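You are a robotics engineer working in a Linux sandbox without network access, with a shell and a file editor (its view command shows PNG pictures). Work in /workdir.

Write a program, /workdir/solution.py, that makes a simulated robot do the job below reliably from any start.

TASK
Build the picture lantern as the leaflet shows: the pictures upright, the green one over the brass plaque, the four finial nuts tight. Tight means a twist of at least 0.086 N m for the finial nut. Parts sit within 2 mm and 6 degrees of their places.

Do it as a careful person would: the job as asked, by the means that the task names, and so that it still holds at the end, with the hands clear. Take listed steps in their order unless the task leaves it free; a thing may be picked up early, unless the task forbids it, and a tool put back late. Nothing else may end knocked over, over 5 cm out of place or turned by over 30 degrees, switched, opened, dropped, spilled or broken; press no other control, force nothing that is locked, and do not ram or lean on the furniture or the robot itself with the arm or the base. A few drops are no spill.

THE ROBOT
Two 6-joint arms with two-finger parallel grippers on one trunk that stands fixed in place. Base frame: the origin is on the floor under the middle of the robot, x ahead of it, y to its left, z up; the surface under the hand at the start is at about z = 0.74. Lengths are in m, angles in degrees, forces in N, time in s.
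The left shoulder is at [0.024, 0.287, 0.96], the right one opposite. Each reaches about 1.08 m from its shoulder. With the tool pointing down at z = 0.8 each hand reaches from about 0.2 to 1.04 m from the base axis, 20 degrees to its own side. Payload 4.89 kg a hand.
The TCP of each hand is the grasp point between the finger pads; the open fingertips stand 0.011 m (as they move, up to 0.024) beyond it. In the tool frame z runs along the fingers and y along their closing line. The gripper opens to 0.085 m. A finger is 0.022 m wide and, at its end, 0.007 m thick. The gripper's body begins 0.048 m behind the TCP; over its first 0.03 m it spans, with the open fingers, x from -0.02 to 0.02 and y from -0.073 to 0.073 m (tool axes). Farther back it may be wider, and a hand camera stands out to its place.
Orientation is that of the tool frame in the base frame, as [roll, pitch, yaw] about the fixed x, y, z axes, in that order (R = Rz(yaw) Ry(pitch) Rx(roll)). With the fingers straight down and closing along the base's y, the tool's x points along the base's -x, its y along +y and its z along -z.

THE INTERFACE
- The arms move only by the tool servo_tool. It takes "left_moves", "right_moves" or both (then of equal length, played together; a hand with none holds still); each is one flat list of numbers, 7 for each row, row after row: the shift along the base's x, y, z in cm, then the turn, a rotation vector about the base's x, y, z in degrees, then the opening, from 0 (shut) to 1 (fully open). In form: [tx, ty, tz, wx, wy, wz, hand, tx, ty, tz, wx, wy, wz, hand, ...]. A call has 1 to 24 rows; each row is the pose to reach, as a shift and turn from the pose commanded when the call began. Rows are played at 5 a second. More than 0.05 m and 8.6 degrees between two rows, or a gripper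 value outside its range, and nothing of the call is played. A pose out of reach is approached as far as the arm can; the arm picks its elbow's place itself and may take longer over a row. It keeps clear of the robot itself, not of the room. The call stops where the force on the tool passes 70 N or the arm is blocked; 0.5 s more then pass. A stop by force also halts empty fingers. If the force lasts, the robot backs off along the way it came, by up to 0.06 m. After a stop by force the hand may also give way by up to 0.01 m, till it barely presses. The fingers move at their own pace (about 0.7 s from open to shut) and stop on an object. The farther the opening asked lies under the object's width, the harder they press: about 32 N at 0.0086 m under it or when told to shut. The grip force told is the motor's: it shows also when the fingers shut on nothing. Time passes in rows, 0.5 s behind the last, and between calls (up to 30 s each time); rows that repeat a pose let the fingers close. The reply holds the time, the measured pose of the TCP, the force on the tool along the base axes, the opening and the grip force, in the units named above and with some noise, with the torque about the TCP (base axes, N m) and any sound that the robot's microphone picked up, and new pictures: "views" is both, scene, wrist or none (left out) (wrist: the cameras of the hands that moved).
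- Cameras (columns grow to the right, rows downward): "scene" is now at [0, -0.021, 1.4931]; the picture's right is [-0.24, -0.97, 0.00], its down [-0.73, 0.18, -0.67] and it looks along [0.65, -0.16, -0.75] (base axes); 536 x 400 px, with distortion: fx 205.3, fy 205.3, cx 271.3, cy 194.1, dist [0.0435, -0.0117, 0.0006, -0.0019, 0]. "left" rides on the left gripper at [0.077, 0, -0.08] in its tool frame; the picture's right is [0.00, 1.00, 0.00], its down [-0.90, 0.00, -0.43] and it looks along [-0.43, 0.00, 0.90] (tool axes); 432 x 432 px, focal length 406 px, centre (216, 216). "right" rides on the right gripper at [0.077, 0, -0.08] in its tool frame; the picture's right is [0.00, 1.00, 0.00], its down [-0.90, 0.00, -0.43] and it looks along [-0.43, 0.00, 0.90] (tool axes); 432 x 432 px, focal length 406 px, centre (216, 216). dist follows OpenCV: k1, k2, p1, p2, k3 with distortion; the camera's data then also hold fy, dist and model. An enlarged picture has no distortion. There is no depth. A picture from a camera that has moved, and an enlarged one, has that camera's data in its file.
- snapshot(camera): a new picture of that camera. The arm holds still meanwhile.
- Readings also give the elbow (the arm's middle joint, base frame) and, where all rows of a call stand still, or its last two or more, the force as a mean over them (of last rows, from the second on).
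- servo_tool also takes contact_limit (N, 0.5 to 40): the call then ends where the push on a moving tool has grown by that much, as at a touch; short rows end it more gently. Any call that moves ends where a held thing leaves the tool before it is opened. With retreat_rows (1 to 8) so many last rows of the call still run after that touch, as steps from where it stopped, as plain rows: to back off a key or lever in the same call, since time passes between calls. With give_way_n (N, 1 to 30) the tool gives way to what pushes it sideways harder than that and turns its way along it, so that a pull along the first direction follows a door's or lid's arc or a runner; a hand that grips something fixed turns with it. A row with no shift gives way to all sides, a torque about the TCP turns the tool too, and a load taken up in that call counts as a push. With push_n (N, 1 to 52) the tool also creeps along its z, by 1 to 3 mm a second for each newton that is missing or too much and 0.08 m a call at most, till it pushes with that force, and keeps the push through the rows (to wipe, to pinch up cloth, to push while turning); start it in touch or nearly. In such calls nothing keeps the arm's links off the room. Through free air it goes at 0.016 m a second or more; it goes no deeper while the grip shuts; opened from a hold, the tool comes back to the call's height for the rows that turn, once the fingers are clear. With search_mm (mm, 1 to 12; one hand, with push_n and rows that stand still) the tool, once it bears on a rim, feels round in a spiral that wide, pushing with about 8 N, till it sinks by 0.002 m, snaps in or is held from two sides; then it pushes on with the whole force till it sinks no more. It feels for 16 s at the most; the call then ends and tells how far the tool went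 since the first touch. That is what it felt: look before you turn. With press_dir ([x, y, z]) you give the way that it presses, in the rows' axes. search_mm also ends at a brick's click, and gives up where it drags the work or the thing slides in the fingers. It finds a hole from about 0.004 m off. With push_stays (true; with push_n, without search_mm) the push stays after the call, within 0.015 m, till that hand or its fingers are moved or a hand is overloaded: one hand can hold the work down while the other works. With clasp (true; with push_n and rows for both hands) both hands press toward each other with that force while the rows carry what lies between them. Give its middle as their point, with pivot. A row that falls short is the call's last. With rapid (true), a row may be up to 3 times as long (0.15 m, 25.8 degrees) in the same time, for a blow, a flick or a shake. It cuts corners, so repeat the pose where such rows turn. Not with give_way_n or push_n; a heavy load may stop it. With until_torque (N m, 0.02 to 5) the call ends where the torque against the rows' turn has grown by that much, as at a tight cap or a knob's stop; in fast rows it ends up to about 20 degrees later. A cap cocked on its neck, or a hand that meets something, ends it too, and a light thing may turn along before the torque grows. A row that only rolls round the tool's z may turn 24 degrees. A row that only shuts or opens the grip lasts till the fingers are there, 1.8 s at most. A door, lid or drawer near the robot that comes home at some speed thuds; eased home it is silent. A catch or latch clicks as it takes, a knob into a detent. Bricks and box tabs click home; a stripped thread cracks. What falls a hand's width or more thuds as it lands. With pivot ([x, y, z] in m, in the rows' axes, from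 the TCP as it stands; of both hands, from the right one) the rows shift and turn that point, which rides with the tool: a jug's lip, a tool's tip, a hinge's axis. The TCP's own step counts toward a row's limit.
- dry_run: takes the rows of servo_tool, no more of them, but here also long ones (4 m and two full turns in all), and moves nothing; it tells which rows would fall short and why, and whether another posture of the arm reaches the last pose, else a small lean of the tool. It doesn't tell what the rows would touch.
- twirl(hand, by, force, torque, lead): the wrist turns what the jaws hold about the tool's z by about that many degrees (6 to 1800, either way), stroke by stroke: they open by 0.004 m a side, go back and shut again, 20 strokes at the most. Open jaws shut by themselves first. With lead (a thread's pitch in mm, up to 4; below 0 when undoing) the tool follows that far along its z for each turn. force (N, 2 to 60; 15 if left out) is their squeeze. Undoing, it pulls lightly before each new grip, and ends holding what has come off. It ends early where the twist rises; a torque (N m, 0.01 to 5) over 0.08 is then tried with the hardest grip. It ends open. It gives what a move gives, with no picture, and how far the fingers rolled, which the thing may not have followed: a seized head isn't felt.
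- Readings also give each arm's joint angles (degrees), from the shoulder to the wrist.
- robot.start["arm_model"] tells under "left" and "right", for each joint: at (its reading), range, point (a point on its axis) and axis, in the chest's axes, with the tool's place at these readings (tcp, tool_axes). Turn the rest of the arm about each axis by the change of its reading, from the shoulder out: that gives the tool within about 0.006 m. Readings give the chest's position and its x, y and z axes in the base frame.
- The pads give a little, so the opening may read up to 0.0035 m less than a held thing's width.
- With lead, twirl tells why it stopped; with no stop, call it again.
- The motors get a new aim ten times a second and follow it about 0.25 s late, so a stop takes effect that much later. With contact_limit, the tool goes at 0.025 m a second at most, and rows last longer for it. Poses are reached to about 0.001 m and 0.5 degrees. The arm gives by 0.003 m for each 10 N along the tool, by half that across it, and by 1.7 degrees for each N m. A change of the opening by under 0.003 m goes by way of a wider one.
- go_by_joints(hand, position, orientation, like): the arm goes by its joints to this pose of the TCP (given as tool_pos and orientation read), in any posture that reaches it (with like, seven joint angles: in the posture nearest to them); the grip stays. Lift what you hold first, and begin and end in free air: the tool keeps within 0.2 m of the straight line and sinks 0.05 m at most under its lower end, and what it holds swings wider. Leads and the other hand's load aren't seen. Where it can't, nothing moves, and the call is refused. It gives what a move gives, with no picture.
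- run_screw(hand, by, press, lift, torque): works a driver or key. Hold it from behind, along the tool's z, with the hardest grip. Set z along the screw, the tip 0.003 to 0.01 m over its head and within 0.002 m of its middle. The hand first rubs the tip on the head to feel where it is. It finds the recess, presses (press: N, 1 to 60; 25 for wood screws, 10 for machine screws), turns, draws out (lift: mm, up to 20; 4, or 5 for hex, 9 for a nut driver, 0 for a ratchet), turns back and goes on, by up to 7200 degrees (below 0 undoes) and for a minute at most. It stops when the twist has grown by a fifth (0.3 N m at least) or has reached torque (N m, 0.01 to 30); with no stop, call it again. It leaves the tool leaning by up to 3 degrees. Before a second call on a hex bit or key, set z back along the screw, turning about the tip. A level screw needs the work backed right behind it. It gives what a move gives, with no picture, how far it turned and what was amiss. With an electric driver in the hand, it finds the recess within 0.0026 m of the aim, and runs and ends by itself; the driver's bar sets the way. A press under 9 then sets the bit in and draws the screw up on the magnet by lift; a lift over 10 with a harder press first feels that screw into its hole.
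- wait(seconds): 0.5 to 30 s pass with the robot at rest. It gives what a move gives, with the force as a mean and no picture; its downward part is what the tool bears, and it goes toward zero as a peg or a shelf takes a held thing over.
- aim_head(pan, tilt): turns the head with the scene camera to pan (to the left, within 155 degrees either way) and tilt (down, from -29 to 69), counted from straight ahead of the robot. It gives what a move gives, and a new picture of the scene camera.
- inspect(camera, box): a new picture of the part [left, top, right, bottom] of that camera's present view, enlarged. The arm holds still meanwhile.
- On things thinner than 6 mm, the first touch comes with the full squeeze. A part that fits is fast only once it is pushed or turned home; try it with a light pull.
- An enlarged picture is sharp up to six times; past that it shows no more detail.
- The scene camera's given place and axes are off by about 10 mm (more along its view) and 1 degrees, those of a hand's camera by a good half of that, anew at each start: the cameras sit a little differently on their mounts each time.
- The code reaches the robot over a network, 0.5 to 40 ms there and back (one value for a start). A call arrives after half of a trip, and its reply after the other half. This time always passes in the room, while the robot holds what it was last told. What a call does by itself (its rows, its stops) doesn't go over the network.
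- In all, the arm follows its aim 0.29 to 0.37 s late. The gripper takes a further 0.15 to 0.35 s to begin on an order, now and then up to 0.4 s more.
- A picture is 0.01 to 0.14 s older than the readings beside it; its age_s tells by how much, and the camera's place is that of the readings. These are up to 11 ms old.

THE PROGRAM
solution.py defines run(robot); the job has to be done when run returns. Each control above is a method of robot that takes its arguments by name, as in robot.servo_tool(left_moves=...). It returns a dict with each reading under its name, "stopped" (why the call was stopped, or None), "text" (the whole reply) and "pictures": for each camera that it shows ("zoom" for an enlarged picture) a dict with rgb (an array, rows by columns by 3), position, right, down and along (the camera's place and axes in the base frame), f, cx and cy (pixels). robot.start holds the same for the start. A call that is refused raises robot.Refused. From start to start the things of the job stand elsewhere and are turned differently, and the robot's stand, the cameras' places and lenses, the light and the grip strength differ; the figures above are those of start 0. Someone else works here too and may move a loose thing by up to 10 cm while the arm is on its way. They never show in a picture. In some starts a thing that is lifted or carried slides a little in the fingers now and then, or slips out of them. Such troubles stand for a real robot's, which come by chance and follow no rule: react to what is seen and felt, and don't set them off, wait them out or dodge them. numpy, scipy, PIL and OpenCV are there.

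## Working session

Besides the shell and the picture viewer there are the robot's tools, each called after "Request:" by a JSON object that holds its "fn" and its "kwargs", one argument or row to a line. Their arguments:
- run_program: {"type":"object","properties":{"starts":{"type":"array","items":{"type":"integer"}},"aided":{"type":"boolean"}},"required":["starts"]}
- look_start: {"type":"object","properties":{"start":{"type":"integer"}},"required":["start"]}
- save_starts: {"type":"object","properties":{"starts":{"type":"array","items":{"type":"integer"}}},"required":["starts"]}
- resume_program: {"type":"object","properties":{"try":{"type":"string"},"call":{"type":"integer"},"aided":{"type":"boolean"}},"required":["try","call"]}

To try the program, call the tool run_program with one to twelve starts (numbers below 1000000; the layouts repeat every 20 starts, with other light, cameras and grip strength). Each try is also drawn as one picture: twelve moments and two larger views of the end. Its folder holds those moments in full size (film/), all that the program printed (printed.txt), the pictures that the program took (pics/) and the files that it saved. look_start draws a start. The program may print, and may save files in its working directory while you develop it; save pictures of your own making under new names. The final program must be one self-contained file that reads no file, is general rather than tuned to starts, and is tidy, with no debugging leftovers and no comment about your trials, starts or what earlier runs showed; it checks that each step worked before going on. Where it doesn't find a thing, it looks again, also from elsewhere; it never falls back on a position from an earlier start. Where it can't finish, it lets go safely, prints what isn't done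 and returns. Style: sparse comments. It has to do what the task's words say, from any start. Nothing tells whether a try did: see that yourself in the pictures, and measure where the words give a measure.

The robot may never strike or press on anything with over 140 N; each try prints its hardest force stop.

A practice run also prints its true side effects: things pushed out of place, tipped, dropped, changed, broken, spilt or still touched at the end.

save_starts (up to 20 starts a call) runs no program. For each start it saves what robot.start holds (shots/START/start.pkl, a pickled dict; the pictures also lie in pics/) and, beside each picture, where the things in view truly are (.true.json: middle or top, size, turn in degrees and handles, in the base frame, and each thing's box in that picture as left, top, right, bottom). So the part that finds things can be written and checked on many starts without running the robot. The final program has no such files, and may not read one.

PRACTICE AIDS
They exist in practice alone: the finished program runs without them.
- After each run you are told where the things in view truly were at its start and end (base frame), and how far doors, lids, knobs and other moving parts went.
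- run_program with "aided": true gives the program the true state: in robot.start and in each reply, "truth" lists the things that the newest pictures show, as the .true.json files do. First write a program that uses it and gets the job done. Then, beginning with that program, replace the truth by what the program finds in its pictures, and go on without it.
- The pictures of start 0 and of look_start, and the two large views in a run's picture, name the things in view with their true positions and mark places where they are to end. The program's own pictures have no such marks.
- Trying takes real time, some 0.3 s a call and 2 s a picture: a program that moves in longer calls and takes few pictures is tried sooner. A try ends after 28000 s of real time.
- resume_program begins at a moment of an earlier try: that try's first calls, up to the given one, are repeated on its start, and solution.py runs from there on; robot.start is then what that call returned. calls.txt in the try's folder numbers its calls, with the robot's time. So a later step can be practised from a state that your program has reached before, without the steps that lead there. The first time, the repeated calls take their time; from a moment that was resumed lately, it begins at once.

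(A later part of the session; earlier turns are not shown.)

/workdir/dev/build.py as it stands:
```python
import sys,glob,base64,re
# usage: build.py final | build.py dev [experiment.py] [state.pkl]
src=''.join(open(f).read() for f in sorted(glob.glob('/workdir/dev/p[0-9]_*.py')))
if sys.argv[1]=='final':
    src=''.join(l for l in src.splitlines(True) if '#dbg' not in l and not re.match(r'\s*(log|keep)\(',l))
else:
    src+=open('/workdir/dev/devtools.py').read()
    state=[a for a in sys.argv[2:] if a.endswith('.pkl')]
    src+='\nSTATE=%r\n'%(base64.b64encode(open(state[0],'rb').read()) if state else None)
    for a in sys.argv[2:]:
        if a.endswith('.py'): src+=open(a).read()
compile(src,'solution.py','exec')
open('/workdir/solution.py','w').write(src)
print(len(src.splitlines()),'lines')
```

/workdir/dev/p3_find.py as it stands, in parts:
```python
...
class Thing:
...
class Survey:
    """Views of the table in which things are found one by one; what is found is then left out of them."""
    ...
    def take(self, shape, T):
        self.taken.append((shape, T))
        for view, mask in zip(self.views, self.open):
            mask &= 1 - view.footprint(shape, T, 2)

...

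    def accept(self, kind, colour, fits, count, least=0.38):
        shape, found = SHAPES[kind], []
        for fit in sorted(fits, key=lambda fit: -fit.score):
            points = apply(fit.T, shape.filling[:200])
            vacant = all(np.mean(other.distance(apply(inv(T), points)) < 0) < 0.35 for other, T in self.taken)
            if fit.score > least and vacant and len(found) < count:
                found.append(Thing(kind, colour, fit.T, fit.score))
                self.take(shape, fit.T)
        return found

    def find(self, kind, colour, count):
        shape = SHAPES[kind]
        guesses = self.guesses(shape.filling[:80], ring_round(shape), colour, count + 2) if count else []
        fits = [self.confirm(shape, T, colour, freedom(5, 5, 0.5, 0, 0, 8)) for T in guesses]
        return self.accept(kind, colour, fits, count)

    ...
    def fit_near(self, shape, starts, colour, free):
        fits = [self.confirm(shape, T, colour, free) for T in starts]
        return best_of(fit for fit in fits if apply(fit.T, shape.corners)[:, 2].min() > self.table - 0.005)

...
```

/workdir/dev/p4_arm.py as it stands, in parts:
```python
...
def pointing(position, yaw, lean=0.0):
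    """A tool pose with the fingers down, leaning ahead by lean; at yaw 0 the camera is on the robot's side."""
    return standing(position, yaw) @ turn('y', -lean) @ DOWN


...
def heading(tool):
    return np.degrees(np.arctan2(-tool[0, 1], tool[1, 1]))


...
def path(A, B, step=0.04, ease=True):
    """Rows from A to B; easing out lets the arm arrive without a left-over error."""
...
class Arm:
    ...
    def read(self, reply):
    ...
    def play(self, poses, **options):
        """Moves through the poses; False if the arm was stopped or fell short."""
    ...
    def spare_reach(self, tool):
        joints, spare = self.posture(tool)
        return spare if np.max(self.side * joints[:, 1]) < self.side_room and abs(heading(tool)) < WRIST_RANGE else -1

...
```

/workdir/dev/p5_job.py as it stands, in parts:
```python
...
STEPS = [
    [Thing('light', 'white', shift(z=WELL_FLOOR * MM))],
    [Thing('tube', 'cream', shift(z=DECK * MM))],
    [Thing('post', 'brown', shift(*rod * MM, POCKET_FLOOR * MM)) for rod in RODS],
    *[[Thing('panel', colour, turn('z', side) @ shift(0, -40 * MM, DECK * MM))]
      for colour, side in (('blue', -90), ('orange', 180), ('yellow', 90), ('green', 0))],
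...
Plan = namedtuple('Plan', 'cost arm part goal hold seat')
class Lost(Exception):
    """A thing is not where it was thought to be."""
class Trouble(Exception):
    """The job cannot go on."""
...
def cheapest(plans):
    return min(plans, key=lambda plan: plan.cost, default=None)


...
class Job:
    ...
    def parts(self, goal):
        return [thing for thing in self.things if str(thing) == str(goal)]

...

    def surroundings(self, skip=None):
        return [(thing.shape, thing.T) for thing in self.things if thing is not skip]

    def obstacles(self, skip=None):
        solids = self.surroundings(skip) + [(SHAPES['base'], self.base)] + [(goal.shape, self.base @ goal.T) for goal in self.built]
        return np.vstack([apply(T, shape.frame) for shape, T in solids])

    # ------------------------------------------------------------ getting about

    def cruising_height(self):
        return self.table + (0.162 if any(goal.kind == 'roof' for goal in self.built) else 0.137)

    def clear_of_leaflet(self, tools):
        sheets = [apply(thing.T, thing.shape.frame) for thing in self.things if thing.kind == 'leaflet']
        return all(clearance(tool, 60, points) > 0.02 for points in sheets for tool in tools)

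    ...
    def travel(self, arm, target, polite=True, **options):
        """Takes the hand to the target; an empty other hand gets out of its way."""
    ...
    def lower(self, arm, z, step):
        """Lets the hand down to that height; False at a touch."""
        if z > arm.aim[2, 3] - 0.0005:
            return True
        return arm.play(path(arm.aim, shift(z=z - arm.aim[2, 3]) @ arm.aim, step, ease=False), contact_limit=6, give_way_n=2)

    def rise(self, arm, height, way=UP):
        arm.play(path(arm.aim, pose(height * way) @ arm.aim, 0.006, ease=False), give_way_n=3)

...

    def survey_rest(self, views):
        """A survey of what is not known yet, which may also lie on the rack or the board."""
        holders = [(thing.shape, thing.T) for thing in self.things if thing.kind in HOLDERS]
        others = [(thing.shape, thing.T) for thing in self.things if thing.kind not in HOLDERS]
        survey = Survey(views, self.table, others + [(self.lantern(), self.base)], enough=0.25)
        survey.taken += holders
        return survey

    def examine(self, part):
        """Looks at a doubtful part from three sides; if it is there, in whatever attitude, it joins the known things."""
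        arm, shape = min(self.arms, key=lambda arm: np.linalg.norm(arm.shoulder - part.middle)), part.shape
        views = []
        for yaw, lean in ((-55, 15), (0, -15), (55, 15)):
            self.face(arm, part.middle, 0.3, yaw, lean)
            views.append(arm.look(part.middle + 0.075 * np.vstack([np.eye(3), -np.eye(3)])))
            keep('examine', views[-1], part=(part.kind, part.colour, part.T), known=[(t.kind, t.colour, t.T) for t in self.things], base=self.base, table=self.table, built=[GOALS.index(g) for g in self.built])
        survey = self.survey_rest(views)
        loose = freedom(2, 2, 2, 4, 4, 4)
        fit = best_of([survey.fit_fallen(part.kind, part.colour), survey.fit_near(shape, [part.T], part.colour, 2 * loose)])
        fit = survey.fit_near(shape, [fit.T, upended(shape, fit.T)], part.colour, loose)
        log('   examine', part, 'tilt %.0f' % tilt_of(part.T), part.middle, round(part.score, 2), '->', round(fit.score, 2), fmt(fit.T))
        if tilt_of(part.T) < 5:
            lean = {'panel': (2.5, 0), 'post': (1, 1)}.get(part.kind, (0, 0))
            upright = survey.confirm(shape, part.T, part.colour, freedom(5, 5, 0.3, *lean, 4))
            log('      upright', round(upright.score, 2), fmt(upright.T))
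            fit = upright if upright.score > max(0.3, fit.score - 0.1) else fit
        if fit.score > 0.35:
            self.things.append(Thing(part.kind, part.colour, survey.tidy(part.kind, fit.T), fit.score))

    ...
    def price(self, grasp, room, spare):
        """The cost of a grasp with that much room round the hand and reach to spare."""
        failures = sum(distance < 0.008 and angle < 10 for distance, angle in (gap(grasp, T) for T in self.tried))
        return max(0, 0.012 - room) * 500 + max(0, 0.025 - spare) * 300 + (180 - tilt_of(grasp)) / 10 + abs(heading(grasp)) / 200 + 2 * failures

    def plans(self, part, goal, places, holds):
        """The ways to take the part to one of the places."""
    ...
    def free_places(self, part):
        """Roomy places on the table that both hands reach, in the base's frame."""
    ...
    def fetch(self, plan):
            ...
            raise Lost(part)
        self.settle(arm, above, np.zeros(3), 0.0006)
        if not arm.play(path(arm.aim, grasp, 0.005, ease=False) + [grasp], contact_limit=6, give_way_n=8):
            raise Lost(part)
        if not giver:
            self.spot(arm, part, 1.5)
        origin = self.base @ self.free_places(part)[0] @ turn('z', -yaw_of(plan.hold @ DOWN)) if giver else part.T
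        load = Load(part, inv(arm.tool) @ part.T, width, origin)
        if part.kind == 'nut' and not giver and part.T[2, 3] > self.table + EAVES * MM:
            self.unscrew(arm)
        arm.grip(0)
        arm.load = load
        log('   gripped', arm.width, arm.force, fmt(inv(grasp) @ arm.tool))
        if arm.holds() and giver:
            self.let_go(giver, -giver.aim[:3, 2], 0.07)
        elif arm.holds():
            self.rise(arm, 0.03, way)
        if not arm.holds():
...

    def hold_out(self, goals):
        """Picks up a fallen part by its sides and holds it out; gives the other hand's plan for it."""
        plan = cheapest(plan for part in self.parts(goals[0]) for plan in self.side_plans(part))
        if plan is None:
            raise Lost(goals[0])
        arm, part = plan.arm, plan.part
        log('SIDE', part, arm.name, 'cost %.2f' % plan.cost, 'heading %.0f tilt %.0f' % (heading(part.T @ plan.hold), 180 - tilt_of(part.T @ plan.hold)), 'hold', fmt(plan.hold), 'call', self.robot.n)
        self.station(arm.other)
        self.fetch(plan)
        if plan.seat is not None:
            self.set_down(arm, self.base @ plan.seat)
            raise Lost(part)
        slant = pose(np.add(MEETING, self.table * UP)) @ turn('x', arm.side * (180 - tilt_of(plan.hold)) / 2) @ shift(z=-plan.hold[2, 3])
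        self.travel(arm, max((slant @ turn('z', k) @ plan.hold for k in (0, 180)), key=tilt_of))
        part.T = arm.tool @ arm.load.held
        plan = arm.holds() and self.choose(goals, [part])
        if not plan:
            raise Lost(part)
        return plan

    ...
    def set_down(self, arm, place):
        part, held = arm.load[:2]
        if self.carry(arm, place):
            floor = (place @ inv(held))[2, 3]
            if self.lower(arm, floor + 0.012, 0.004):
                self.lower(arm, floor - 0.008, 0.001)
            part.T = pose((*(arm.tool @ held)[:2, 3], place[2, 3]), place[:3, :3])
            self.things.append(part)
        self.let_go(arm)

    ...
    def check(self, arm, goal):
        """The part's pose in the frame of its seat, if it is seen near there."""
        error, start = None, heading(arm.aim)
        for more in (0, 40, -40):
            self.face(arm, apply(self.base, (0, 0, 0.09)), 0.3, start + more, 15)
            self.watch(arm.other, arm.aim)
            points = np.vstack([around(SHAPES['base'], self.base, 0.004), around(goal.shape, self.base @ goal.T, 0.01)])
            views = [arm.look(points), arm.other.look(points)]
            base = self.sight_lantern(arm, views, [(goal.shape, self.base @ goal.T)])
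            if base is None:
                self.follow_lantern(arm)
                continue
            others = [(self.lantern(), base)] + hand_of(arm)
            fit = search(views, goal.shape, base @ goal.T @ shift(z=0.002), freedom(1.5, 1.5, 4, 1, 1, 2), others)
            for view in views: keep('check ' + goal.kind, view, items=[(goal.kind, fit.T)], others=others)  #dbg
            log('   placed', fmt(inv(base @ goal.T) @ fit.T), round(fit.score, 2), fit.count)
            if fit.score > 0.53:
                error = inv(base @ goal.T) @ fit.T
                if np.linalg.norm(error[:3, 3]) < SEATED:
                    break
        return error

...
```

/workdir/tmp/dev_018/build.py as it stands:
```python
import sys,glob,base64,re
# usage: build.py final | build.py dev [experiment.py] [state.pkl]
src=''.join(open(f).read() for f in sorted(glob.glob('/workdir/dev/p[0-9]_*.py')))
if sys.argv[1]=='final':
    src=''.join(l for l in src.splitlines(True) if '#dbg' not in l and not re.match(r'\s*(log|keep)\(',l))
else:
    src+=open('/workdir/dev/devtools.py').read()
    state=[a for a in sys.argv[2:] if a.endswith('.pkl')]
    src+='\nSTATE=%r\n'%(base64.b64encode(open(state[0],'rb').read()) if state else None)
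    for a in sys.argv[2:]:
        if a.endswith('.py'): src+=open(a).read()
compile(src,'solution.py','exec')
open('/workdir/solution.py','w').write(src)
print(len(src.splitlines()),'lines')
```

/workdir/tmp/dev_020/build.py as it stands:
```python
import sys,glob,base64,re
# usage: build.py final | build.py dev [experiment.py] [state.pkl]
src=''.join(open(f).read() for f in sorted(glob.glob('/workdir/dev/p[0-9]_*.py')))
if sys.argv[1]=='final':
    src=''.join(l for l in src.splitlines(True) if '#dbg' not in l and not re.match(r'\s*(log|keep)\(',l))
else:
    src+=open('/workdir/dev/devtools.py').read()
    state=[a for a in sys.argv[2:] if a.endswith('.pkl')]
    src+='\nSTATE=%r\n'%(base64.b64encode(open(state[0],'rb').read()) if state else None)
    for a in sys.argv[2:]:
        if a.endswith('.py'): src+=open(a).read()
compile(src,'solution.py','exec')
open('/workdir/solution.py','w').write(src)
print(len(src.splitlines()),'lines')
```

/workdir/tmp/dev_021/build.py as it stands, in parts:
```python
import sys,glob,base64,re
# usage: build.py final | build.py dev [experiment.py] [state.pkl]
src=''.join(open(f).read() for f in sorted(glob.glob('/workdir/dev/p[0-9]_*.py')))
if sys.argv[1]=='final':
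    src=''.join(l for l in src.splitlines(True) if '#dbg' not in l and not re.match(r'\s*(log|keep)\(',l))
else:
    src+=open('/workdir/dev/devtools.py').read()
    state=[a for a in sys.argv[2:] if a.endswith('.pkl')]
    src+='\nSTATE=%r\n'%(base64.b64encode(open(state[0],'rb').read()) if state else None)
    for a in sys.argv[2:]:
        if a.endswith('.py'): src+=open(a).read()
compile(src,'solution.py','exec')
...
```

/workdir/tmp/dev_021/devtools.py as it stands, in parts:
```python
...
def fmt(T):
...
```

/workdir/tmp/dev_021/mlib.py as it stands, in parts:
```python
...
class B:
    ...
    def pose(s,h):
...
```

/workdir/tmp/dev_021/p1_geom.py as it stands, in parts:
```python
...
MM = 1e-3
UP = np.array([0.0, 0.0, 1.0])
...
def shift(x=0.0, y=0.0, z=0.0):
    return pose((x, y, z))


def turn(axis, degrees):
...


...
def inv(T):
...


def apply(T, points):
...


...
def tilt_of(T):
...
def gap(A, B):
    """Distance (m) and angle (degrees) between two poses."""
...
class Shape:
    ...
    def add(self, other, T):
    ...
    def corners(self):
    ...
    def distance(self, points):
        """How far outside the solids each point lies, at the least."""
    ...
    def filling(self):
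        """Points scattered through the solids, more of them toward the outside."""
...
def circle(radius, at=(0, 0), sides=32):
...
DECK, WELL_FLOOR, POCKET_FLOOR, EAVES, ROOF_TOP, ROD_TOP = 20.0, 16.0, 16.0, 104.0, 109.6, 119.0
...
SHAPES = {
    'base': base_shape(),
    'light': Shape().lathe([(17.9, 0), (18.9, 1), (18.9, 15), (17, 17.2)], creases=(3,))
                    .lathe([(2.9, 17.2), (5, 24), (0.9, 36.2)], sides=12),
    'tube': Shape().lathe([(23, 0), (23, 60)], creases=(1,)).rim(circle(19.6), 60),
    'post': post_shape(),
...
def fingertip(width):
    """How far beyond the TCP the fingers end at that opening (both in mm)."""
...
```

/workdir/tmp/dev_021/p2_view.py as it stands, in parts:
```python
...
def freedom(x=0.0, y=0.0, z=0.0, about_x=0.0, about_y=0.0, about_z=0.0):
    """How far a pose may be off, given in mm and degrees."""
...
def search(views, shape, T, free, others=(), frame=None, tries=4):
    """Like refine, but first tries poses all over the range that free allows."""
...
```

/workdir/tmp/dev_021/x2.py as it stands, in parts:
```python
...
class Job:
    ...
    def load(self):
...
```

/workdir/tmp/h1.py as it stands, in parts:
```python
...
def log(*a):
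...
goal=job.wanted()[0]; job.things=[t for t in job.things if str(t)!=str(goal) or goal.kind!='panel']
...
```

```bash
cd /workdir && python3 - <<'E'
p='dev/p3_find.py'; s=open(p).read()
old=s[s.index("    def accept(self, kind, colour, fits, count, least=0.38):"):s.index("    def find(self, kind, colour, count):")]
new='''    def vacant(self, shape, T):
        points = apply(T, shape.filling[:200])
        return all(np.mean(other.distance(apply(inv(place), points)) < 0) < 0.35 for other, place in self.taken)

    def accept(self, kind, colour, fits, count, least=0.38):
        shape, found = SHAPES[kind], []
        for fit in sorted(fits, key=lambda fit: -fit.score):
            if fit.score > least and len(found) < count and self.vacant(shape, fit.T):
                found.append(Thing(kind, colour, fit.T, fit.score))
                self.take(shape, fit.T)
        return found

'''
s=s.replace(old,new)
s=s.replace("if apply(fit.T, shape.corners)[:, 2].min() > self.table - 0.005)","if apply(fit.T, shape.corners)[:, 2].min() > self.table - 0.005 and self.vacant(shape, fit.T))")
open(p,'w').write(s)

p='dev/p5_job.py'; s=open(p).read()
old=s[s.index("    def survey_rest(self, views):"):s.index("    def examine(self, part):")]
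new='''    def survey_rest(self, views, colour):
        """A survey of what is not known yet; it may lie on known things that cannot be taken for it."""
        known = self.things + self.assembly()
        beneath = [thing for thing in known if thing.colour in ('grey', 'brown') and thing.colour != colour]
        survey = Survey(views, self.table, [(thing.shape, thing.T) for thing in known if thing not in beneath], enough=0.25)
        survey.taken += [(thing.shape, thing.T) for thing in beneath]
        return survey

'''
s=s.replace(old,new)
s=s.replace("survey = self.survey_rest(views)\n        loose","survey = self.survey_rest(views, part.colour)\n        loose")
s=s.replace("survey = self.survey_rest(views)\n            survey.keep","survey = self.survey_rest(views, goal.colour)\n            survey.keep")
old=s[s.index("    def obstacles(self, skip=None):"):s.index("    # ------------------------------------------------------------ getting about")]
new='''    def assembly(self):
        return [Thing('base', 'brown', self.base)] + [Thing(goal.kind, goal.colour, self.base @ goal.T) for goal in self.built]

    def obstacles(self, skip=None):
        return np.vstack([apply(thing.T, thing.shape.frame) for thing in self.things + self.assembly() if thing is not skip])

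'''
s=s.replace(old,new)
s=s.replace("""        if part.kind == 'nut' and not giver and part.T[2, 3] > self.table + EAVES * MM:
""","""        if part.kind == 'nut' and any(gap(self.base @ goal.T @ shift(z=0.004), part.T)[0] < 0.006 for goal in STEPS[-1]):
""")
s=s.replace("""        if plan is None:
            raise Lost(goals[0])
        arm, part = plan.arm, plan.part
""","""        if plan is None:
            for part in self.parts(goals[0])[:1]:
                self.drag(part)
            raise Lost(goals[0])
        arm, part = plan.arm, plan.part
""")
s=s.replace("""    def hold_out(self, goals):""","""    def drag(self, part):
        \"\"\"Slides a part that no hand can take toward the open, with the shut fingertips on top of it.\"\"\"
        obstacles, points = self.obstacles(part), apply(part.T, part.shape.frame)
        top = part.middle + part.shape.corners[:, 1].max() * UP
        choices = []
        for arm, yaw, lean, along in product(self.arms, range(-120, 121, 15), (0, 20, -20), (0, -0.25, 0.25)):
            tool = pointing(top + 2 * along * (part.middle - part.T[:3, 3]), yaw, lean) @ shift(z=-fingertip(0) * MM)
            room, spare = self.room(tool, 0, obstacles, 2), arm.spare_reach(shift(z=0.16) @ tool)
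            if room > 0.002 and spare > 0:
                choices.append(Plan(self.price(tool, room, spare) + 4 * abs(along), arm, part, None, tool, None))
        if not choices or tilt_of(part.T) < 60:
            return
        arm, tool = cheapest(choices).arm, cheapest(choices).hold
        way = max(np.c_[circle(1), np.zeros(32)], key=lambda way: sum(cdist(points + d * way, obstacles).min() for d in (0.01, 0.02, 0.04, 0.06)))
        log('DRAG', part, arm.name, 'heading %.0f tilt %.0f' % (heading(tool), 180 - tilt_of(tool)), way, 'call', self.robot.n)
        self.tried.append(tool)
        arm.opening = 0.0
        if self.travel(arm, shift(z=0.02) @ tool, contact_limit=6) and not self.lower(arm, tool[2, 3] - 0.008, 0.002):
            arm.play(path(arm.aim, pose(0.06 * way) @ arm.aim, 0.004, ease=False), push_n=3, press_dir=[0, 0, -1], contact_limit=12)
            log('   dragged', fmt(inv(tool) @ arm.tool), arm.force)
            arm.aim = arm.tool

    def hold_out(self, goals):""")
s=s.replace("""            fit = search(views, goal.shape, base @ goal.T @ shift(z=0.002), freedom(1.5, 1.5, 4, 1, 1, 2), others)
""","""            fit = search(views, goal.shape, base @ goal.T @ shift(z=0.002), freedom(1.5, 1.5, 4, 1, 1, 2), others)
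            if fit.score < 0.6:
                perched = search(views, goal.shape, base @ goal.T @ shift(z=0.01), freedom(8, 8, 8, 6, 6, 10), others)
                log('   perched', fmt(inv(base @ goal.T) @ perched.T), round(perched.score, 2), perched.count)
                fit = perched if perched.score > max(0.6, fit.score + 0.1) else fit
""")
open(p,'w').write(s)
E
(timeout 570 python3 tmp/g2.py panel > tmp/g2a.txt 2>&1 &); python3 tmp/h1.py 022_start135 built6 330; timeout 500 python3 tmp/g2.py post nut roof light tube 2>&1 | grep -v "^ *upright" | cut -c1-260 | sed 's/examine.*1.0 -> \(....\).*deg/\1/' | paste - - | cut -c1-110 ; sed 's/examine.*1.0 -> \(....\).*deg/\1/' tmp/g2a.txt | paste - - | cut -c1-110
```

```text
stock 11
   examine blue panel tilt 89 [0.599 0.144 0.743] 0.83 -> 0.68 [605.82 185.01 740.9 ] mm [89.28  0.03 -9.63] deg
blue panel [0.599 0.144 0.742] 89 NO PLAN
123_02 truth [0.785, -0.251, 0.749] 90    0.71	      -> err 0.3 tilt 90 side right cost 5.8 heading 68 tilt 1 
123_03 truth [0.584, -0.042, 0.749] 90    0.65	      -> err 0.4 tilt 90 side right cost 0.8 heading -58 tilt 1
123_04 truth [0.703, -0.11, 0.749] 90    0.61	      -> err 0.4 tilt 90 side right cost 1.8 heading -25 tilt 0 
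123_12 truth [0.617, 0.042, 0.749] 90    0.84	      -> err 0.3 tilt 90 side left cost 6.4 heading -24 tilt 15 
125_03 truth [0.859, -0.262, 0.753] 96    0.71	      -> err 0.9 tilt 96 side right cost 0.8 heading 31 tilt 6 
125_04 truth [0.833, -0.205, 0.753] 96    0.7 	      -> err 62.5 tilt 96 side right cost 0.8 heading 32 tilt 6
126_02 truth [0.791, -0.335, 0.754] 96    0.64	      -> err 0.6 tilt 96 side right cost 0.5 heading 13 tilt 6 
126_04 truth [0.885, -0.272, 0.754] 96    0.65	      -> err 0.7 tilt 96 side right cost 1.0 heading 19 tilt 10
126_11 truth [0.651, 0.179, 0.749] 90    0.8 	      -> err 0.7 tilt 90  LAY DOWN RELAY left cost 23.1 heading 
128_02 truth [0.7, -0.114, 0.754] 96    0.71	      -> err 0.6 tilt 96 side right cost 1.4 heading -83 tilt 6 h
128_03 truth [0.752, -0.225, 0.753] 96    0.75	      -> err 1.0 tilt 96  NO PLAN
128_04 truth [0.633, -0.255, 0.753] 96    0.67	      -> err 1.0 tilt 96 side right cost 0.8 heading 18 tilt 7 
128_12 truth [0.413, 0.148, 0.749] 90    0.85	      -> err 0.3 tilt 90 side left cost 2.4 heading 38 tilt 0 ho
129_02 truth [0.604, -0.116, 0.755] 90    0.55	      -> err 0.5 tilt 90 side right cost 5.0 heading -1 tilt 0 
129_03 truth [0.651, -0.202, 0.752] 90    0.45	      -> err 5.9 tilt 91 side right cost 2.5 heading 82 tilt 2 
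129_04 truth [0.661, -0.11, 0.752] 90    0.51	      -> err 1.5 tilt 90 side right cost 8.0 heading -90 tilt 20
129_10 truth [0.583, -0.158, 0.769] 9    0.66	      -> err 1.3 tilt 9  direct right cost 1.1 heading 6 tilt 9 
131_12 truth [0.478, -0.107, 0.749] 90    0.8 	      -> err 0.5 tilt 90 side right cost 2.5 heading 38 tilt 0 
123_06 truth [0.689, -0.014, 0.762] 90    0.87	      -> err 1.2 tilt 89 side right cost 6.6 heading 88 tilt 1 
123_07 truth [0.654, 0.113, 0.766] 90    0.75	      -> err 1.0 tilt 89 side left cost 3.6 heading -101 tilt 1 
123_08 truth [0.663, 0.226, 0.766] 90    0.86	      -> err 0.9 tilt 89 side left cost 2.2 heading 88 tilt 1 ho
125_07 truth [0.818, 0.116, 0.793] 42    0.66	      -> err 1.9 tilt 43  LAY DOWN RELAY left cost 16.6 heading 
125_08 truth [0.824, 0.18, 0.783] 23    0.57	      -> err 0.4 tilt 23  direct left cost 2.4 heading -11 tilt 2
126_06 truth [0.721, 0.281, 0.793] 42    0.48	      -> err 0.6 tilt 43 side left cost 5.3 heading 82 tilt 17 h
127_07 truth [0.647, 0.178, 0.78] 17    0.62	      -> err 1.5 tilt 16  LAY DOWN RELAY left cost 18.6 heading 5
127_08 truth [0.661, 0.429, 0.793] 42    0.83	      -> err 0.9 tilt 42 side left cost 3.1 heading -90 tilt 33 
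127_09 truth [0.663, 0.372, 0.795] 34    0.75	      -> err 0.2 tilt 33  direct left cost 7.1 heading 1 tilt 33
128_06 truth [0.582, 0.296, 0.797] 18    0.81	      -> err 0.3 tilt 18  direct left cost 7.6 heading -3 tilt 1
128_07 truth [0.562, 0.116, 0.754] 78    0.88	      -> err 0.3 tilt 78 side left cost 2.7 heading -95 tilt 3 h
129_06 truth [0.326, 0.126, 0.742] 90    0.74	      -> err 0.3 tilt 89 side left cost 4.4 heading 25 tilt 1 ho
129_07 truth [0.595, 0.111, 0.752] 75    0.78	      -> err 1.1 tilt 74 side left cost 3.8 heading -96 tilt 16 
```

```bash
cd /workdir && python3 - <<'E'
p='dev/p5_job.py'; s=open(p).read()
s=s.replace("""        if self.travel(arm, shift(z=0.02) @ tool, contact_limit=6) and not self.lower(arm, tool[2, 3] - 0.008, 0.002):
""","""        if self.travel(arm, shift(z=0.15) @ tool) and self.touch_down(arm, tool[2, 3]):
""")
s=s.replace("""            floor = (place @ inv(held))[2, 3]
            if self.lower(arm, floor + 0.012, 0.004):
                self.lower(arm, floor - 0.008, 0.001)
""","""            self.touch_down(arm, (place @ inv(held))[2, 3])
""")
s=s.replace("""    def rise(self, arm, height, way=UP):""","""    def touch_down(self, arm, z):
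        \"\"\"Lowers the hand until it meets something; True if that is near the height z.\"\"\"
        return self.lower(arm, z + 0.012, 0.004) and not self.lower(arm, z - 0.008, 0.001)

    def rise(self, arm, height, way=UP):""")
open(p,'w').write(s)
import pickle
s=pickle.load(open('runs/022_start135/state_built6.pkl','rb')); s['n']=331
s['things']=[t for t in s['things'] if t[1]!='blue']; pickle.dump(s,open('tmp/s135.pkl','wb'))
E
cat > dev/e_stop.py <<'E'

_out = Job.carry_out
def carry_out(self, goals):
    if len(self.built) >= STOP: raise Trouble('enough')
    return _out(self, goals)
Job.carry_out = carry_out
E
echo "STOP = 7" > tmp/stop.py; python3 dev/build.py dev dev/e_stop.py tmp/stop.py tmp/s135.pkl; sed -n 328,333p runs/022_start135/calls.txt | cut -c1-150
```

```text
1781 lines
328 644.0 s servo_tool
329 644.0 s inspect
330 644.0 s inspect
331 645.4 s snapshot
332 647.0 s servo_tool
333 649.5 s servo_tool
```

Request:
{"fn": "resume_program", "kwargs": {
  "try": "022_start135",
  "call": 331,
  "aided": true
}}

```text
start 135: the program ran to its end; ended at 943 s after 139 calls; force stops 0; side effects: none; picture: runs/023_start135/film.png
truly, at the start (base frame, m): lantern base middle [0.699, 0.158, 0.799], turned -88.0 degrees; battery tea light middle [0.511, 0.189, 0.758], turned 165.0 degrees; diffuser tube middle [0.811, 0.148, 0.77], turned -158.0 degrees; corner post middle [0.74, -0.039, 0.792], turned -65.0 degrees; corner post middle [0.759, -0.08, 0.792], turned -65.0 degrees; corner post middle [0.778, -0.121, 0.792], turned -65.0 degrees; corner post middle [0.797, -0.162, 0.792], turned -65.0 degrees; spring panel middle [0.708, 0.318, 0.786], turned 3.0 degrees; summer panel middle [0.703, 0.422, 0.786],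 turned 3.0 degrees; autumn panel middle [0.711, 0.266, 0.786], turned 3.0 degrees; winter panel middle [0.705, 0.373, 0.786], turned 3.0 degrees; lantern roof middle [0.496, -0.007, 0.76], turned -53.0 degrees; finial nut middle [0.776, 0.379, 0.752], turned 42.0 degrees; finial nut middle [0.54, 0.26, 0.752], turned -165.0 degrees; finial nut middle [0.552, 0.471, 0.752], turned -108.0 degrees; finial nut middle [0.593, 0.321, 0.752], turned -178.0 degrees
truly, at the end (base frame, m): lantern base middle [0.699, 0.158, 0.799], turned -88.0 degrees; diffuser tube middle [0.7, 0.159, 0.79], turned -163.0 degrees; corner post middle [0.738, 0.199, 0.8], turned 2.0 degrees; corner post middle [0.658, 0.197, 0.8], turned -87.0 degrees; corner post middle [0.661, 0.117, 0.8], turned -178.0 degrees; corner post middle [0.741, 0.12, 0.8], turned 2.0 degrees; spring panel middle [0.708, 0.318, 0.786], turned 3.0 degrees; summer panel middle [0.703, 0.422, 0.786], turned 3.0 degrees; autumn panel middle [0.711, 0.266, 0.786], turned 3.0 degrees; winter panel middle [0.698, 0.199, 0.801], turned 2.0 degrees; lantern roof middle [0.496, -0.007, 0.76], turned -53.0 degrees; finial nut middle [0.776, 0.379, 0.752], turned 42.0 degrees; finial nut middle [0.54, 0.26, 0.752], turned -165.0 degrees; finial nut middle [0.552, 0.471, 0.752], turned -108.0 degrees; finial nut middle [0.593, 0.321, 0.752], turned -178.0 degrees
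solution.py:1662: UserWarning: Gimbal lock detected. Setting third angle to zero since it is not possible to uniquely determine all angles.
  plan = self.choose(goals, self.parts(goals[0])) or self.hold_out(goals)
Stopped: enough.
Not done: orange panel, yellow panel, green panel, roof, nut, nut, nut, nut
```

```bash
cd /workdir && grep -vE "TRUTH|STOCK|find lantern" runs/023_start135/log.txt | cut -c1-200
```

```text
== saved ready at call 331 time 645.4
!! LOST blue panel call 331
   examine blue panel tilt 90 [0.599 0.144 0.742] 0.83 -> 0.71 [605.9  185.18 740.65] mm [89.38 -0.04 -9.58] deg
== saved lost360 at call 360 time 704.4
DRAG blue panel left heading 15 tilt 0 [-0.981  0.195  0.   ] call 360
   [364] servo_tool: stopped in row 18 (left hand): touch
   dragged [53.14 26.91  0.76] mm [ 0.2 -0.2 -0. ] deg [1.3 0.  2.7]
!! LOST blue panel call 365
   examine blue panel tilt 90 [0.543 0.159 0.742] 0.87 -> 0.71 [550.28 199.77 740.71] mm [89.38 -0.05 -9.58] deg
== saved lost394 at call 394 time 785.9
SIDE blue panel left cost 4.41 heading 80 tilt 1 hold [ 0.   14.77 46.  ] mm [ 90. -90.   0.] deg call 394
   spot blue panel [-0.2  -0.72  0.1 ] mm [-0.03  0.12 -0.06] deg 0.79 385
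   settle [0.78, 0.62, 0.24] miss [ 0.221  0.095 -0.209] angle 0.19
   spot blue panel [-0.1  0.  -0. ] mm [-0.   -0.05 -0.  ] deg 0.0 402
!! LOST blue panel call 403
   examine blue panel tilt 90 [0.45  0.193 0.742] 0.86 -> 0.71 [457.14 234.16 740.75] mm [89.4  -0.03 -9.77] deg
== saved lost432 at call 432 time 860.0
SIDE blue panel left cost 4.37 heading 80 tilt 1 hold [ 0.   14.77 46.  ] mm [ 90. -90.   0.] deg call 432
   spot blue panel [-0.09 -0.8   0.13] mm [-0.11  0.14 -0.08] deg 0.77 386
   settle [0.54] miss [-0.528 -0.128  0.027] angle 0.14
   spot blue panel [ 0.27 -0.15 -0.12] mm [ 0.1  -0.06 -0.02] deg 0.85 401
   gripped 0.0689 [-0.57 -0.06  2.32] [ 0.29  0.03 -0.79] mm [ 0.06 -0.21  0.07] deg
PLAN blue panel  right cost 8.01 headings -0 2 lean 14 call 442 882.7
   spot blue panel [-0.09 -0.92 -0.24] mm [ 0.23  0.16 -0.39] deg 0.65 453
   settle [0.18] miss [-0.146  0.098 -0.613] angle 0.1
   gripped 0.0035 [-0.1   1.04  0.47] [ 0.35  0.15 -0.27] mm [-0.11  0.15 -0.13] deg
   make way left
   base by right [-0.16 -0.06 -0.35] mm [ 0.02  0.01 -0.01] deg 0.73 834 fine [-0.05 -0.01  0.01] mm [-0.   -0.01  0.08] deg 0.89 125
   base by left [ 1.34  0.19 -0.72] mm [-0.01 -0.04  0.19] deg 0.68 1183 fine [-0.09  0.22  0.05] mm [-0.01 -0.   -0.15] deg 0.44 164
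   held change [-0.37 -0.47  0.42] mm [-0.16 -0.28 -0.  ] deg 0.74 291
   settle [0.56] miss [-0.559 -0.005 -0.437] angle 0.35
   [460] servo_tool: stopped in row 14 (right hand): touch
   touch [0.38 0.49 0.88] mm [-0.15 -0.24 -0.21] deg [-0.5  1.3  0.7]
   base by right [ 0.01 -0.13 -0.28] mm [-0.06  0.03  0.11] deg 0.73 1400 fine [-0.13 -0.03  0.03] mm [ 0.01 -0.02 -0.07] deg 0.81 202
   base by left [ 1.41  0.2  -0.51] mm [ 0.   -0.07  0.01] deg 0.68 1453 fine [-0.11  0.16  0.09] mm [-0.01 -0.   -0.13] deg 0.37 227
   placed [-0.    0.56  0.15] mm [ 0.5  -0.12 -0.24] deg 0.93 135
== saved built7 at call 465 time 929.2
Stopped: enough.
Not done: orange panel, yellow panel, green panel, roof, nut, nut, nut, nut
```

```bash
cd /workdir && cat > dev/e_fault.py <<'E'

import warnings; warnings.simplefilter('ignore')
_check, _choose, _out = Job.check, Job.choose, Job.carry_out
done = set()
def once(key):
    if key in done: return False
    done.add(key); return True
def check(self, arm, goal):
    error = _check(self, arm, goal)
    if error is not None and len(self.built) in BAD and once(('bad', len(self.built))):
        log('FAULT sits badly', goal); return error @ shift(z=0.0017 - error[2, 3])
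    return error
def choose(self, goals, parts):
    if len(self.built) in RELAY and once(('relay', len(self.built))):
        log('FAULT relay', goals[0])
        return cheapest(plan for part in parts for plan in self.plans(part, None, self.free_places(part), [(0, 0)]))
    return _choose(self, goals, parts)
_carry = Job.carry
def carry(self, arm, place):
    k = len(self.built)
    if k in MOVE and once(('move', k)):
        old = self.base; self.base = shift(-0.05, 0.04 if k % 2 else -0.04) @ old @ turn('z', 14); log('FAULT base', fmt(old))
        place = self.base @ inv(old) @ place
    return _carry(self, arm, place)
Job.check, Job.choose, Job.carry = check, choose, carry
BAD, RELAY, MOVE = (0, 1, 3, 6, 9, 10, 11), (1, 4, 12), (5, 8, 13)
E
python3 dev/build.py dev dev/e_fault.py
```

```text
1800 lines
```

Request:
{"fn": "run_program", "kwargs": {
  "starts": [136,137,138,139],
  "aided": true
}}

```text
start 136: the program ran to its end; ended at 788 s after 396 calls; force stops 0; side effects: none; picture: runs/024_start136/film.png
truly, at the start (base frame, m): lantern base middle [0.602, 0.118, 0.799], turned -112.0 degrees; battery tea light middle [0.383, -0.006, 0.758], turned -136.0 degrees; diffuser tube middle [0.348, 0.102, 0.77], turned -82.0 degrees; corner post middle [0.663, -0.07, 0.792], turned -92.0 degrees; corner post middle [0.661, -0.115, 0.792], turned -92.0 degrees; corner post middle [0.66, -0.16, 0.792], turned -92.0 degrees; corner post middle [0.658, -0.205, 0.792], turned -92.0 degrees; spring panel middle [0.606, 0.353, 0.786], turned -5.0 degrees; summer panel middle [0.616, 0.457, 0.786], turned -5.0 degrees; autumn panel middle [0.602, 0.301, 0.786], turned -5.0 degrees; winter panel middle [0.611, 0.408, 0.786],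 turned -5.0 degrees; lantern roof middle [0.474, -0.171, 0.76], turned 139.0 degrees; finial nut middle [0.509, 0.324, 0.752], turned 109.0 degrees; finial nut middle [0.71, 0.33, 0.752], turned -165.0 degrees; finial nut middle [0.577, 0.519, 0.752], turned 67.0 degrees; peg board middle [0.661, -0.138, 0.755], turned -92.0 degrees
truly, at the end (base frame, m): lantern base middle [0.603, 0.119, 0.799], turned -113.0 degrees; diffuser tube middle [0.603, 0.119, 0.79], turned -106.0 degrees; corner post middle [0.582, 0.171, 0.8], turned 157.0 degrees; corner post middle [0.551, 0.097, 0.8], turned -113.0 degrees; corner post middle [0.625, 0.066, 0.8], turned 158.0 degrees; corner post middle [0.656, 0.14, 0.8], turned -112.0 degrees; spring panel middle [0.606, 0.353, 0.786], turned -5.0 degrees; summer panel middle [0.616, 0.457, 0.786], turned -5.0 degrees; autumn panel middle [0.602, 0.301, 0.786], turned -5.0 degrees; winter panel middle [0.618, 0.155, 0.801], turned -23.0 degrees; lantern roof middle [0.474, -0.171, 0.76], turned 139.0 degrees; finial nut middle [0.509, 0.324, 0.752], turned 109.0 degrees; finial nut middle [0.71, 0.33, 0.752], turned -165.0 degrees; finial nut middle [0.577, 0.519, 0.752], turned 67.0 degrees
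Stopped: no blue panel was found.
Not done: blue panel, orange panel, yellow panel, green panel, roof, nut, nut, nut, nut

start 137: the program ran to its end; ended at 3997 s after 1975 calls; force stops 0; side effects: none; picture: runs/024_start137/film.png
truly, at the start (base frame, m): lantern base middle [0.65, 0.027, 0.799], turned -121.0 degrees; battery tea light middle [0.568, 0.178, 0.758], turned -74.0 degrees; diffuser tube middle [0.809, -0.012, 0.77], turned -16.0 degrees; corner post middle [0.735, -0.175, 0.792], turned -70.0 degrees; corner post middle [0.75, -0.217, 0.792], turned -70.0 degrees; corner post middle [0.765, -0.26, 0.792], turned -70.0 degrees; corner post middle [0.781, -0.302, 0.792], turned -70.0 degrees; spring panel middle [0.674, 0.206, 0.786], turned -2.0 degrees; summer panel middle [0.678, 0.31, 0.786], turned -2.0 degrees; autumn panel middle [0.672, 0.154, 0.786], turned -2.0 degrees; winter panel middle [0.676, 0.261, 0.786], turned -2.0 degrees; lantern roof middle [0.539, -0.273, 0.76], turned -124.0 degrees; finial nut middle [0.797, 0.141, 0.752], turned -153.0 degrees; finial nut middle [0.781, 0.098, 0.752], turned -80.0 degrees; finial nut middle [0.582, 0.277, 0.752], turned -19.0 degrees; finial nut middle [0.765, 0.454, 0.752], turned 121.0 degrees
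truly, at the end (base frame, m): lantern base middle [0.651, 0.028, 0.799], turned -120.0 degrees; corner post middle [0.596, 0.013, 0.8], turned -120.0 degrees; corner post middle [0.637, 0.082, 0.8], turned -30.0 degrees; corner post middle [0.665, -0.027, 0.8], turned -30.0 degrees; spring panel middle [0.617, 0.048, 0.801], turned 60.0 degrees; summer panel middle [0.631, -0.007, 0.801], turned -31.0 degrees; lantern roof middle [0.652, 0.027, 0.864], turned -121.0 degrees; finial nut middle [0.803, 0.138, 0.752], turned -148.0 degrees; finial nut middle [0.783, 0.096, 0.752], turned -82.0 degrees; finial nut middle [0.665, -0.027, 0.864], turned -178.0 degrees; finial nut middle [0.759, 0.45, 0.749], turned 89.0 degrees
Stopped: the nut could not be put in its place.
Not done: nut, nut, nut, nut

start 138: the program ran to its end; ended at 3331 s after 1205 calls; force stops 0; side effects: none; picture: runs/024_start138/film.png
truly, at the start (base frame, m): lantern base middle [0.602, -0.049, 0.799], turned 9.0 degrees; battery tea light middle [0.591, -0.228, 0.758], turned -154.0 degrees; diffuser tube middle [0.693, -0.165, 0.77], turned 48.0 degrees; corner post middle [0.763, -0.279, 0.792], turned -97.0 degrees; corner post middle [0.757, -0.324, 0.792], turned -97.0 degrees; corner post middle [0.751, -0.368, 0.792], turned -97.0 degrees; corner post middle [0.745, -0.413, 0.792], turned -97.0 degrees; spring panel middle [0.766, 0.136, 0.786], turned -2.0 degrees; summer panel middle [0.769, 0.24, 0.786], turned -2.0 degrees; autumn panel middle [0.764, 0.085, 0.786], turned -2.0 degrees; winter panel middle [0.767, 0.191, 0.786], turned -2.0 degrees; lantern roof middle [0.463, -0.301, 0.76], turned -176.0 degrees; finial nut middle [0.694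, 0.157, 0.752], turned 110.0 degrees; finial nut middle [0.561, 0.049, 0.752], turned -170.0 degrees; finial nut middle [0.526, 0.327, 0.752], turned -67.0 degrees; finial nut middle [0.621, 0.125, 0.752], turned 75.0 degrees
truly, at the end (base frame, m): lantern base middle [0.635, -0.018, 0.799], turned 7.0 degrees; corner post middle [0.6, -0.062, 0.8], turned -172.0 degrees; corner post middle [0.67, 0.027, 0.8], turned -173.0 degrees; corner post middle [0.59, 0.018, 0.8], turned -83.0 degrees; autumn panel middle [0.631, 0.022, 0.801], turned 6.0 degrees; winter panel middle [0.595, -0.023, 0.801], turned -83.0 degrees; lantern roof middle [0.635, -0.018, 0.864], turned -173.0 degrees; finial nut middle [0.59, 0.018, 0.862], turned 17.0 degrees; finial nut middle [0.6, -0.062, 0.862], turned -147.0 degrees; finial nut middle [0.679, -0.052, 0.862], turned -128.0 degrees; finial nut middle [0.67, 0.027, 0.862], turned 56.0 degrees

start 139: the program ran to its end; ended at 3832 s after 1859 calls; force stops 0; side effects: none; picture: runs/024_start139/film.png
truly, at the start (base frame, m): lantern base middle [0.459, 0.043, 0.799], turned 164.0 degrees; battery tea light middle [0.488, -0.079, 0.758], turned -106.0 degrees; diffuser tube middle [0.593, -0.038, 0.77], turned 37.0 degrees; corner post middle [0.64, -0.207, 0.792], turned -102.0 degrees; corner post middle [0.631, -0.251, 0.792], turned -102.0 degrees; corner post middle [0.621, -0.295, 0.792], turned -102.0 degrees; corner post middle [0.612, -0.339, 0.792], turned -102.0 degrees; spring panel middle [0.603, 0.244, 0.786], turned 9.0 degrees; summer panel middle [0.587, 0.347, 0.786], turned 9.0 degrees; autumn panel middle [0.61, 0.192, 0.786], turned 9.0 degrees; winter panel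 middle [0.595, 0.298, 0.786], turned 9.0 degrees; lantern roof middle [0.452, -0.305, 0.76], turned -43.0 degrees; finial nut middle [0.76, 0.287, 0.752], turned 50.0 degrees; finial nut middle [0.678, 0.199, 0.752], turned 1.0 degrees; finial nut middle [0.49, 0.3, 0.752], turned -178.0 degrees; finial nut middle [0.661, 0.004, 0.752], turned -141.0 degrees
truly, at the end (base frame, m): lantern base middle [0.457, 0.041, 0.799], turned 165.0 degrees; corner post middle [0.486, -0.009, 0.8], turned -104.0 degrees; corner post middle [0.408, 0.012, 0.8], turned 166.0 degrees; corner post middle [0.429, 0.089, 0.8], turned 167.0 degrees; summer panel middle [0.418, 0.05, 0.801], turned 74.0 degrees; autumn panel middle [0.446, 0.001, 0.801], turned -15.0 degrees; lantern roof middle [0.457, 0.04, 0.864], turned -15.0 degrees; finial nut middle [0.679, 0.218, 0.749], turned -61.0 degrees; finial nut middle [0.682, 0.181, 0.752], turned 9.0 degrees; finial nut middle [0.491, 0.297, 0.752], turned -178.0 degrees; finial nut middle [0.408, 0.012, 0.862], turned -176.0 degrees
Stopped: the nut could not be put in its place.
Not done: nut, nut, nut, nut
```

```bash
cd /workdir; for s in 136 138; do echo "== $s"; grep -E "FAULT|!!|SIDE|DRAG|examine|PLAN|Stopped|built|twirl:|perched" runs/024_start$s/log.txt | sed -e 's/cost.*call/call/' -e 's/== saved //' | cut -c1-150 | awk '{printf "%s | ", $0} /built/{print ""}' ; echo; done
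```

```text
== 136
PLAN light  right call 50 94.2 | FAULT sits badly light | !! sits badly | built0 at call 76 time 148.8 | 
PLAN light  left call 76 148.8 | built1 at call 99 time 191.6 | 
FAULT relay tube | PLAN tube RELAY right call 99 191.6 | built1 at call 118 time 233.3 | 
PLAN tube  right call 118 233.3 | FAULT sits badly tube | !! sits badly | built1 at call 140 time 271.1 | 
PLAN tube  left call 140 271.1 | built2 at call 161 time 309.7 | 
PLAN post  right call 161 309.7 | built3 at call 184 time 356.2 | 
PLAN post  right call 184 356.2 | FAULT sits badly post | !! sits badly | built3 at call 206 time 399.2 | 
PLAN post  left call 206 399.2 | !! not seated 0.004040660187202838 | built4 at call 243 time 473.5 | 
FAULT relay post | PLAN post RELAY right call 243 473.5 | built4 at call 258 time 510.3 | 
PLAN post  right call 258 510.3 | built5 at call 281 time 551.2 | 
PLAN post  right call 281 551.2 | FAULT base [603.41 118.54 739.66] mm [   0.      0.   -112.77] deg | built6 at call 312 time 606.6 | 
PLAN blue panel  left call 312 606.6 | FAULT sits badly blue panel | !! sits badly | built6 at call 334 time 650.8 | 
PLAN blue panel  left call 334 650.8 | !! LOST blue panel call 336 | !! travel left None [-17.89  -1.34   1.1 ] mm [2.2  4.42 8.78] deg to [ 173.03  570.58 1006.03] mm [-180.   15. -125.] deg call 388 | !! travel left None [-16.92  -1.22   0.63] mm [2.2  4.52 8.78] deg to [ 173.03  570.58 1006.03] mm [-180.   15. -125.] deg call 390 | !! travel left None [-16.92  -1.22   0.63] mm [2.2  4.52 8.78] deg to [ 173.03  570.58 1006.03] mm [-180.   15. -125.] deg call 392 |    examine blue panel tilt 161 [0.23  0.652 0.835] 0.3 -> 0.0 [0. 0. 0.] mm [0. 0. 0.] deg | Stopped: no blue panel was found. | 
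== 138
PLAN light  right call 50 93.7 | FAULT sits badly light | !! sits badly | built0 at call 72 time 140.4 | 
PLAN light  right call 72 140.4 | built1 at call 94 time 177.9 | 
FAULT relay tube | PLAN tube RELAY right call 94 177.9 | built1 at call 108 time 210.8 | 
PLAN tube  right call 108 210.8 | FAULT sits badly tube | !! sits badly | built1 at call 131 time 250.6 | 
PLAN tube  left call 131 250.6 | built2 at call 152 time 289.2 | 
PLAN post  right call 152 289.2 | built3 at call 176 time 338.3 | 
PLAN post  right call 176 338.3 | FAULT sits badly post | !! sits badly | built3 at call 199 time 383.1 | 
PLAN post  left call 199 383.1 | built4 at call 224 time 430.4 | 
FAULT relay post | PLAN post RELAY right call 224 430.4 | built4 at call 239 time 468.1 | 
PLAN post  right call 239 468.1 | built5 at call 261 time 507.4 | 
PLAN post  right call 261 507.4 | FAULT base [601.72 -48.2  739.9 ] mm [0.   0.   8.66] deg | built6 at call 291 time 562.3 | 
PLAN blue panel  left call 291 562.3 | FAULT sits badly blue panel | !! sits badly | built6 at call 312 time 603.6 | 
PLAN blue panel  right call 312 603.6 | built7 at call 336 time 650.1 | 
PLAN orange panel  left call 336 650.1 | built8 at call 359 time 695.9 | 
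PLAN yellow panel  left call 359 695.9 | FAULT base [603.91 -47.89 739.9 ] mm [0.  0.  8.8] deg | built9 at call 388 time 753.3 | 
PLAN green panel  left call 388 753.3 | FAULT sits badly green panel | !! sits badly | built9 at call 408 time 792.4 | 
PLAN green panel  right call 408 792.4 | built10 at call 430 time 835.5 | 
PLAN roof  right call 430 835.5 | FAULT sits badly roof | !! sits badly | built10 at call 450 time 869.6 | 
PLAN roof  right call 450 869.6 | built11 at call 474 time 906.8 | 
PLAN nut  left call 474 906.8 |    [493] twirl: fingers rolled: 1090.0 | strokes: 7 |    [494] twirl: fingers rolled: 900.0 | strokes: 6 |    [495] twirl: fingers rolled: 181.0 | strokes: 4 | stopped: the twist at the wrist rose to the torque asked for | FAULT sits badly nut | !! sits badly | built11 at call 500 time 1114.4 | 
PLAN nut  left call 500 1114.4 | !! not seated 0.022790867781826596 | !! not seated 0.02307477103521194 | !! not seated 0.023085893166273186 | !! not seated 0.0230313161597967 | !! not seated 0.023069104711021193 | !! not seated 0.022705950991091628 | !! LOST nut call 538 |    examine nut tilt 177 [ 0.639 -0.001  0.851] 0.86 -> 0.83 [638.86  -0.88 849.69] mm [   0.1     0.01 -102.87] deg | PLAN nut  left call 571 1253.8 | !! not seated 0.020434633552617543 | !! not seated 0.02260229477061615 | !! not seated 0.023174688219332995 | !! not seated 0.023046342535664288 | !! not seated 0.02300502751974176 | !! not seated 0.02289398771260065 | !! LOST nut call 613 |    examine nut tilt 178 [ 0.639 -0.001  0.852] 0.88 -> 0.82 [638.97  -0.68 849.61] mm [ 0.79 -0.66 51.25] deg | PLAN nut  left call 646 1403.0 | !! not seated 0.0227364665365567 | !! not seated 0.02270157122863048 | !! not seated 0.022846171140286087 | !! not seated 0.022995717440194796 | !! not seated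 0.022890574181935186 | !! not seated 0.022833247199346207 | !! LOST nut call 685 |    examine nut tilt 178 [ 0.639 -0.001  0.852] 0.85 -> 0.88 [638.97  -0.94 849.8 ] mm [ 0.01 -0.26 76.8 ] deg | PLAN nut  left call 718 1547.8 | !! not seated 0.014198474421092788 | !! not seated 0.022244822396231934 | !! not seated 0.021638648086815593 | !! not seated 0.022923819194553552 | !! not seated 0.01601484502660533 | !! not seated 0.019528794413606554 | !! LOST nut call 793 |    examine nut tilt 0 [0.702 0.152 0.752] 0.62 -> 0.78 [693.84 155.49 749.41] mm [90.53 -2.33 67.28] deg |    examine nut tilt 179 [ 0.638 -0.001  0.853] 0.85 -> 0.87 [638.5   -0.44 849.21] mm [ -0.03  -0.02 156.11] deg | PLAN nut  left call 833 1769.3 | !! not seated 0.02275126120395965 | !! not seated 0.022853915828755178 | !! not seated 0.02254079372394624 | !! not seated 0.022870506634719345 | !! not seated 0.023162350291561884 | !! not seated 0.022722095409814846 | !! LOST nut call 872 |    examine nut tilt 0 [0.702 0.152 0.752] 0.56 -> 0.75 [693.77 155.58 749.38] mm [90.5  -1.58 67.07] deg |    examine nut tilt 173 [ 0.639 -0.002  0.852] 0.85 -> 0.88 [638.54  -0.37 849.36] mm [  0.08   0.07 -68.77] deg | PLAN nut  left call 912 1926.8 | !! not seated 0.023065708914339234 | !! not seated 0.022840941133082215 | !! not seated 0.0151818050906396 | !! not seated 0.015594203650511895 | !! not seated 0.018455151394380365 | !! LOST nut call 1003 |    examine nut tilt 0 [0.702 0.152 0.752] 0.6 -> 0.79 [693.97 155.4  749.36] mm [90.76 -0.57 67.45] deg |    examine nut tilt 0 [0.535 0.319 0.752] 0.53 -> 0.72 [527.41 323.7  749.19] mm [89.94 -6.25 60.07] deg |    examine nut tilt 5 [0.67  0.028 0.861] 0.86 -> 0.8 [669.6   28.32 849.59] mm [-0.03 -0.15 68.19] deg | PLAN nut  left call 1048 2186.2 |    [1057] twirl: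 fingers rolled: -850.0 | strokes: 6 |    [1058] twirl: fingers rolled: -720.0 | strokes: 5 |    [1059] twirl: fingers rolled: -720.0 | strokes: 5 | stopped: it has come off its thread and is still held |    [1076] twirl: fingers rolled: 1080.0 | strokes: 7 |    [1077] twirl: fingers rolled: 900.0 | strokes: 6 |    [1078] twirl: fingers rolled: 200.0 | strokes: 4 | stopped: the twist at the wrist rose to the torque asked for | built12 at call 1083 time 2599.8 | 
FAULT relay nut | SIDE nut left call 1083 | PLAN nut  right call 1093 2625.3 |    [1116] twirl: fingers rolled: 1040.0 | strokes: 7 |    [1117] twirl: fingers rolled: 900.0 | strokes: 6 |    [1118] twirl: fingers rolled: 225.0 | strokes: 4 | stopped: the twist at the wrist rose to the torque asked for | built13 at call 1123 time 2844.1 | 
PLAN nut  left call 1123 2844.1 | FAULT base [636.28 -17.46 739.9 ] mm [0.   0.   6.65] deg |    [1155] twirl: fingers rolled: 1090.0 | strokes: 7 |    [1156] twirl: fingers rolled: 900.0 | strokes: 6 |    [1157] twirl: fingers rolled: 181.0 | strokes: 4 | stopped: the twist at the wrist rose to the torque asked for | built14 at call 1162 time 3079.2 | 
SIDE nut left call 1162 | PLAN nut  right call 1172 3104.4 |    [1195] twirl: fingers rolled: 1030.0 | strokes: 7 |    [1196] twirl: fingers rolled: 900.0 | strokes: 6 |    [1197] twirl: fingers rolled: 256.0 | strokes: 4 | stopped: the twist at the wrist rose to the torque asked for | built15 at call 1202 time 3321.2 | 
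```

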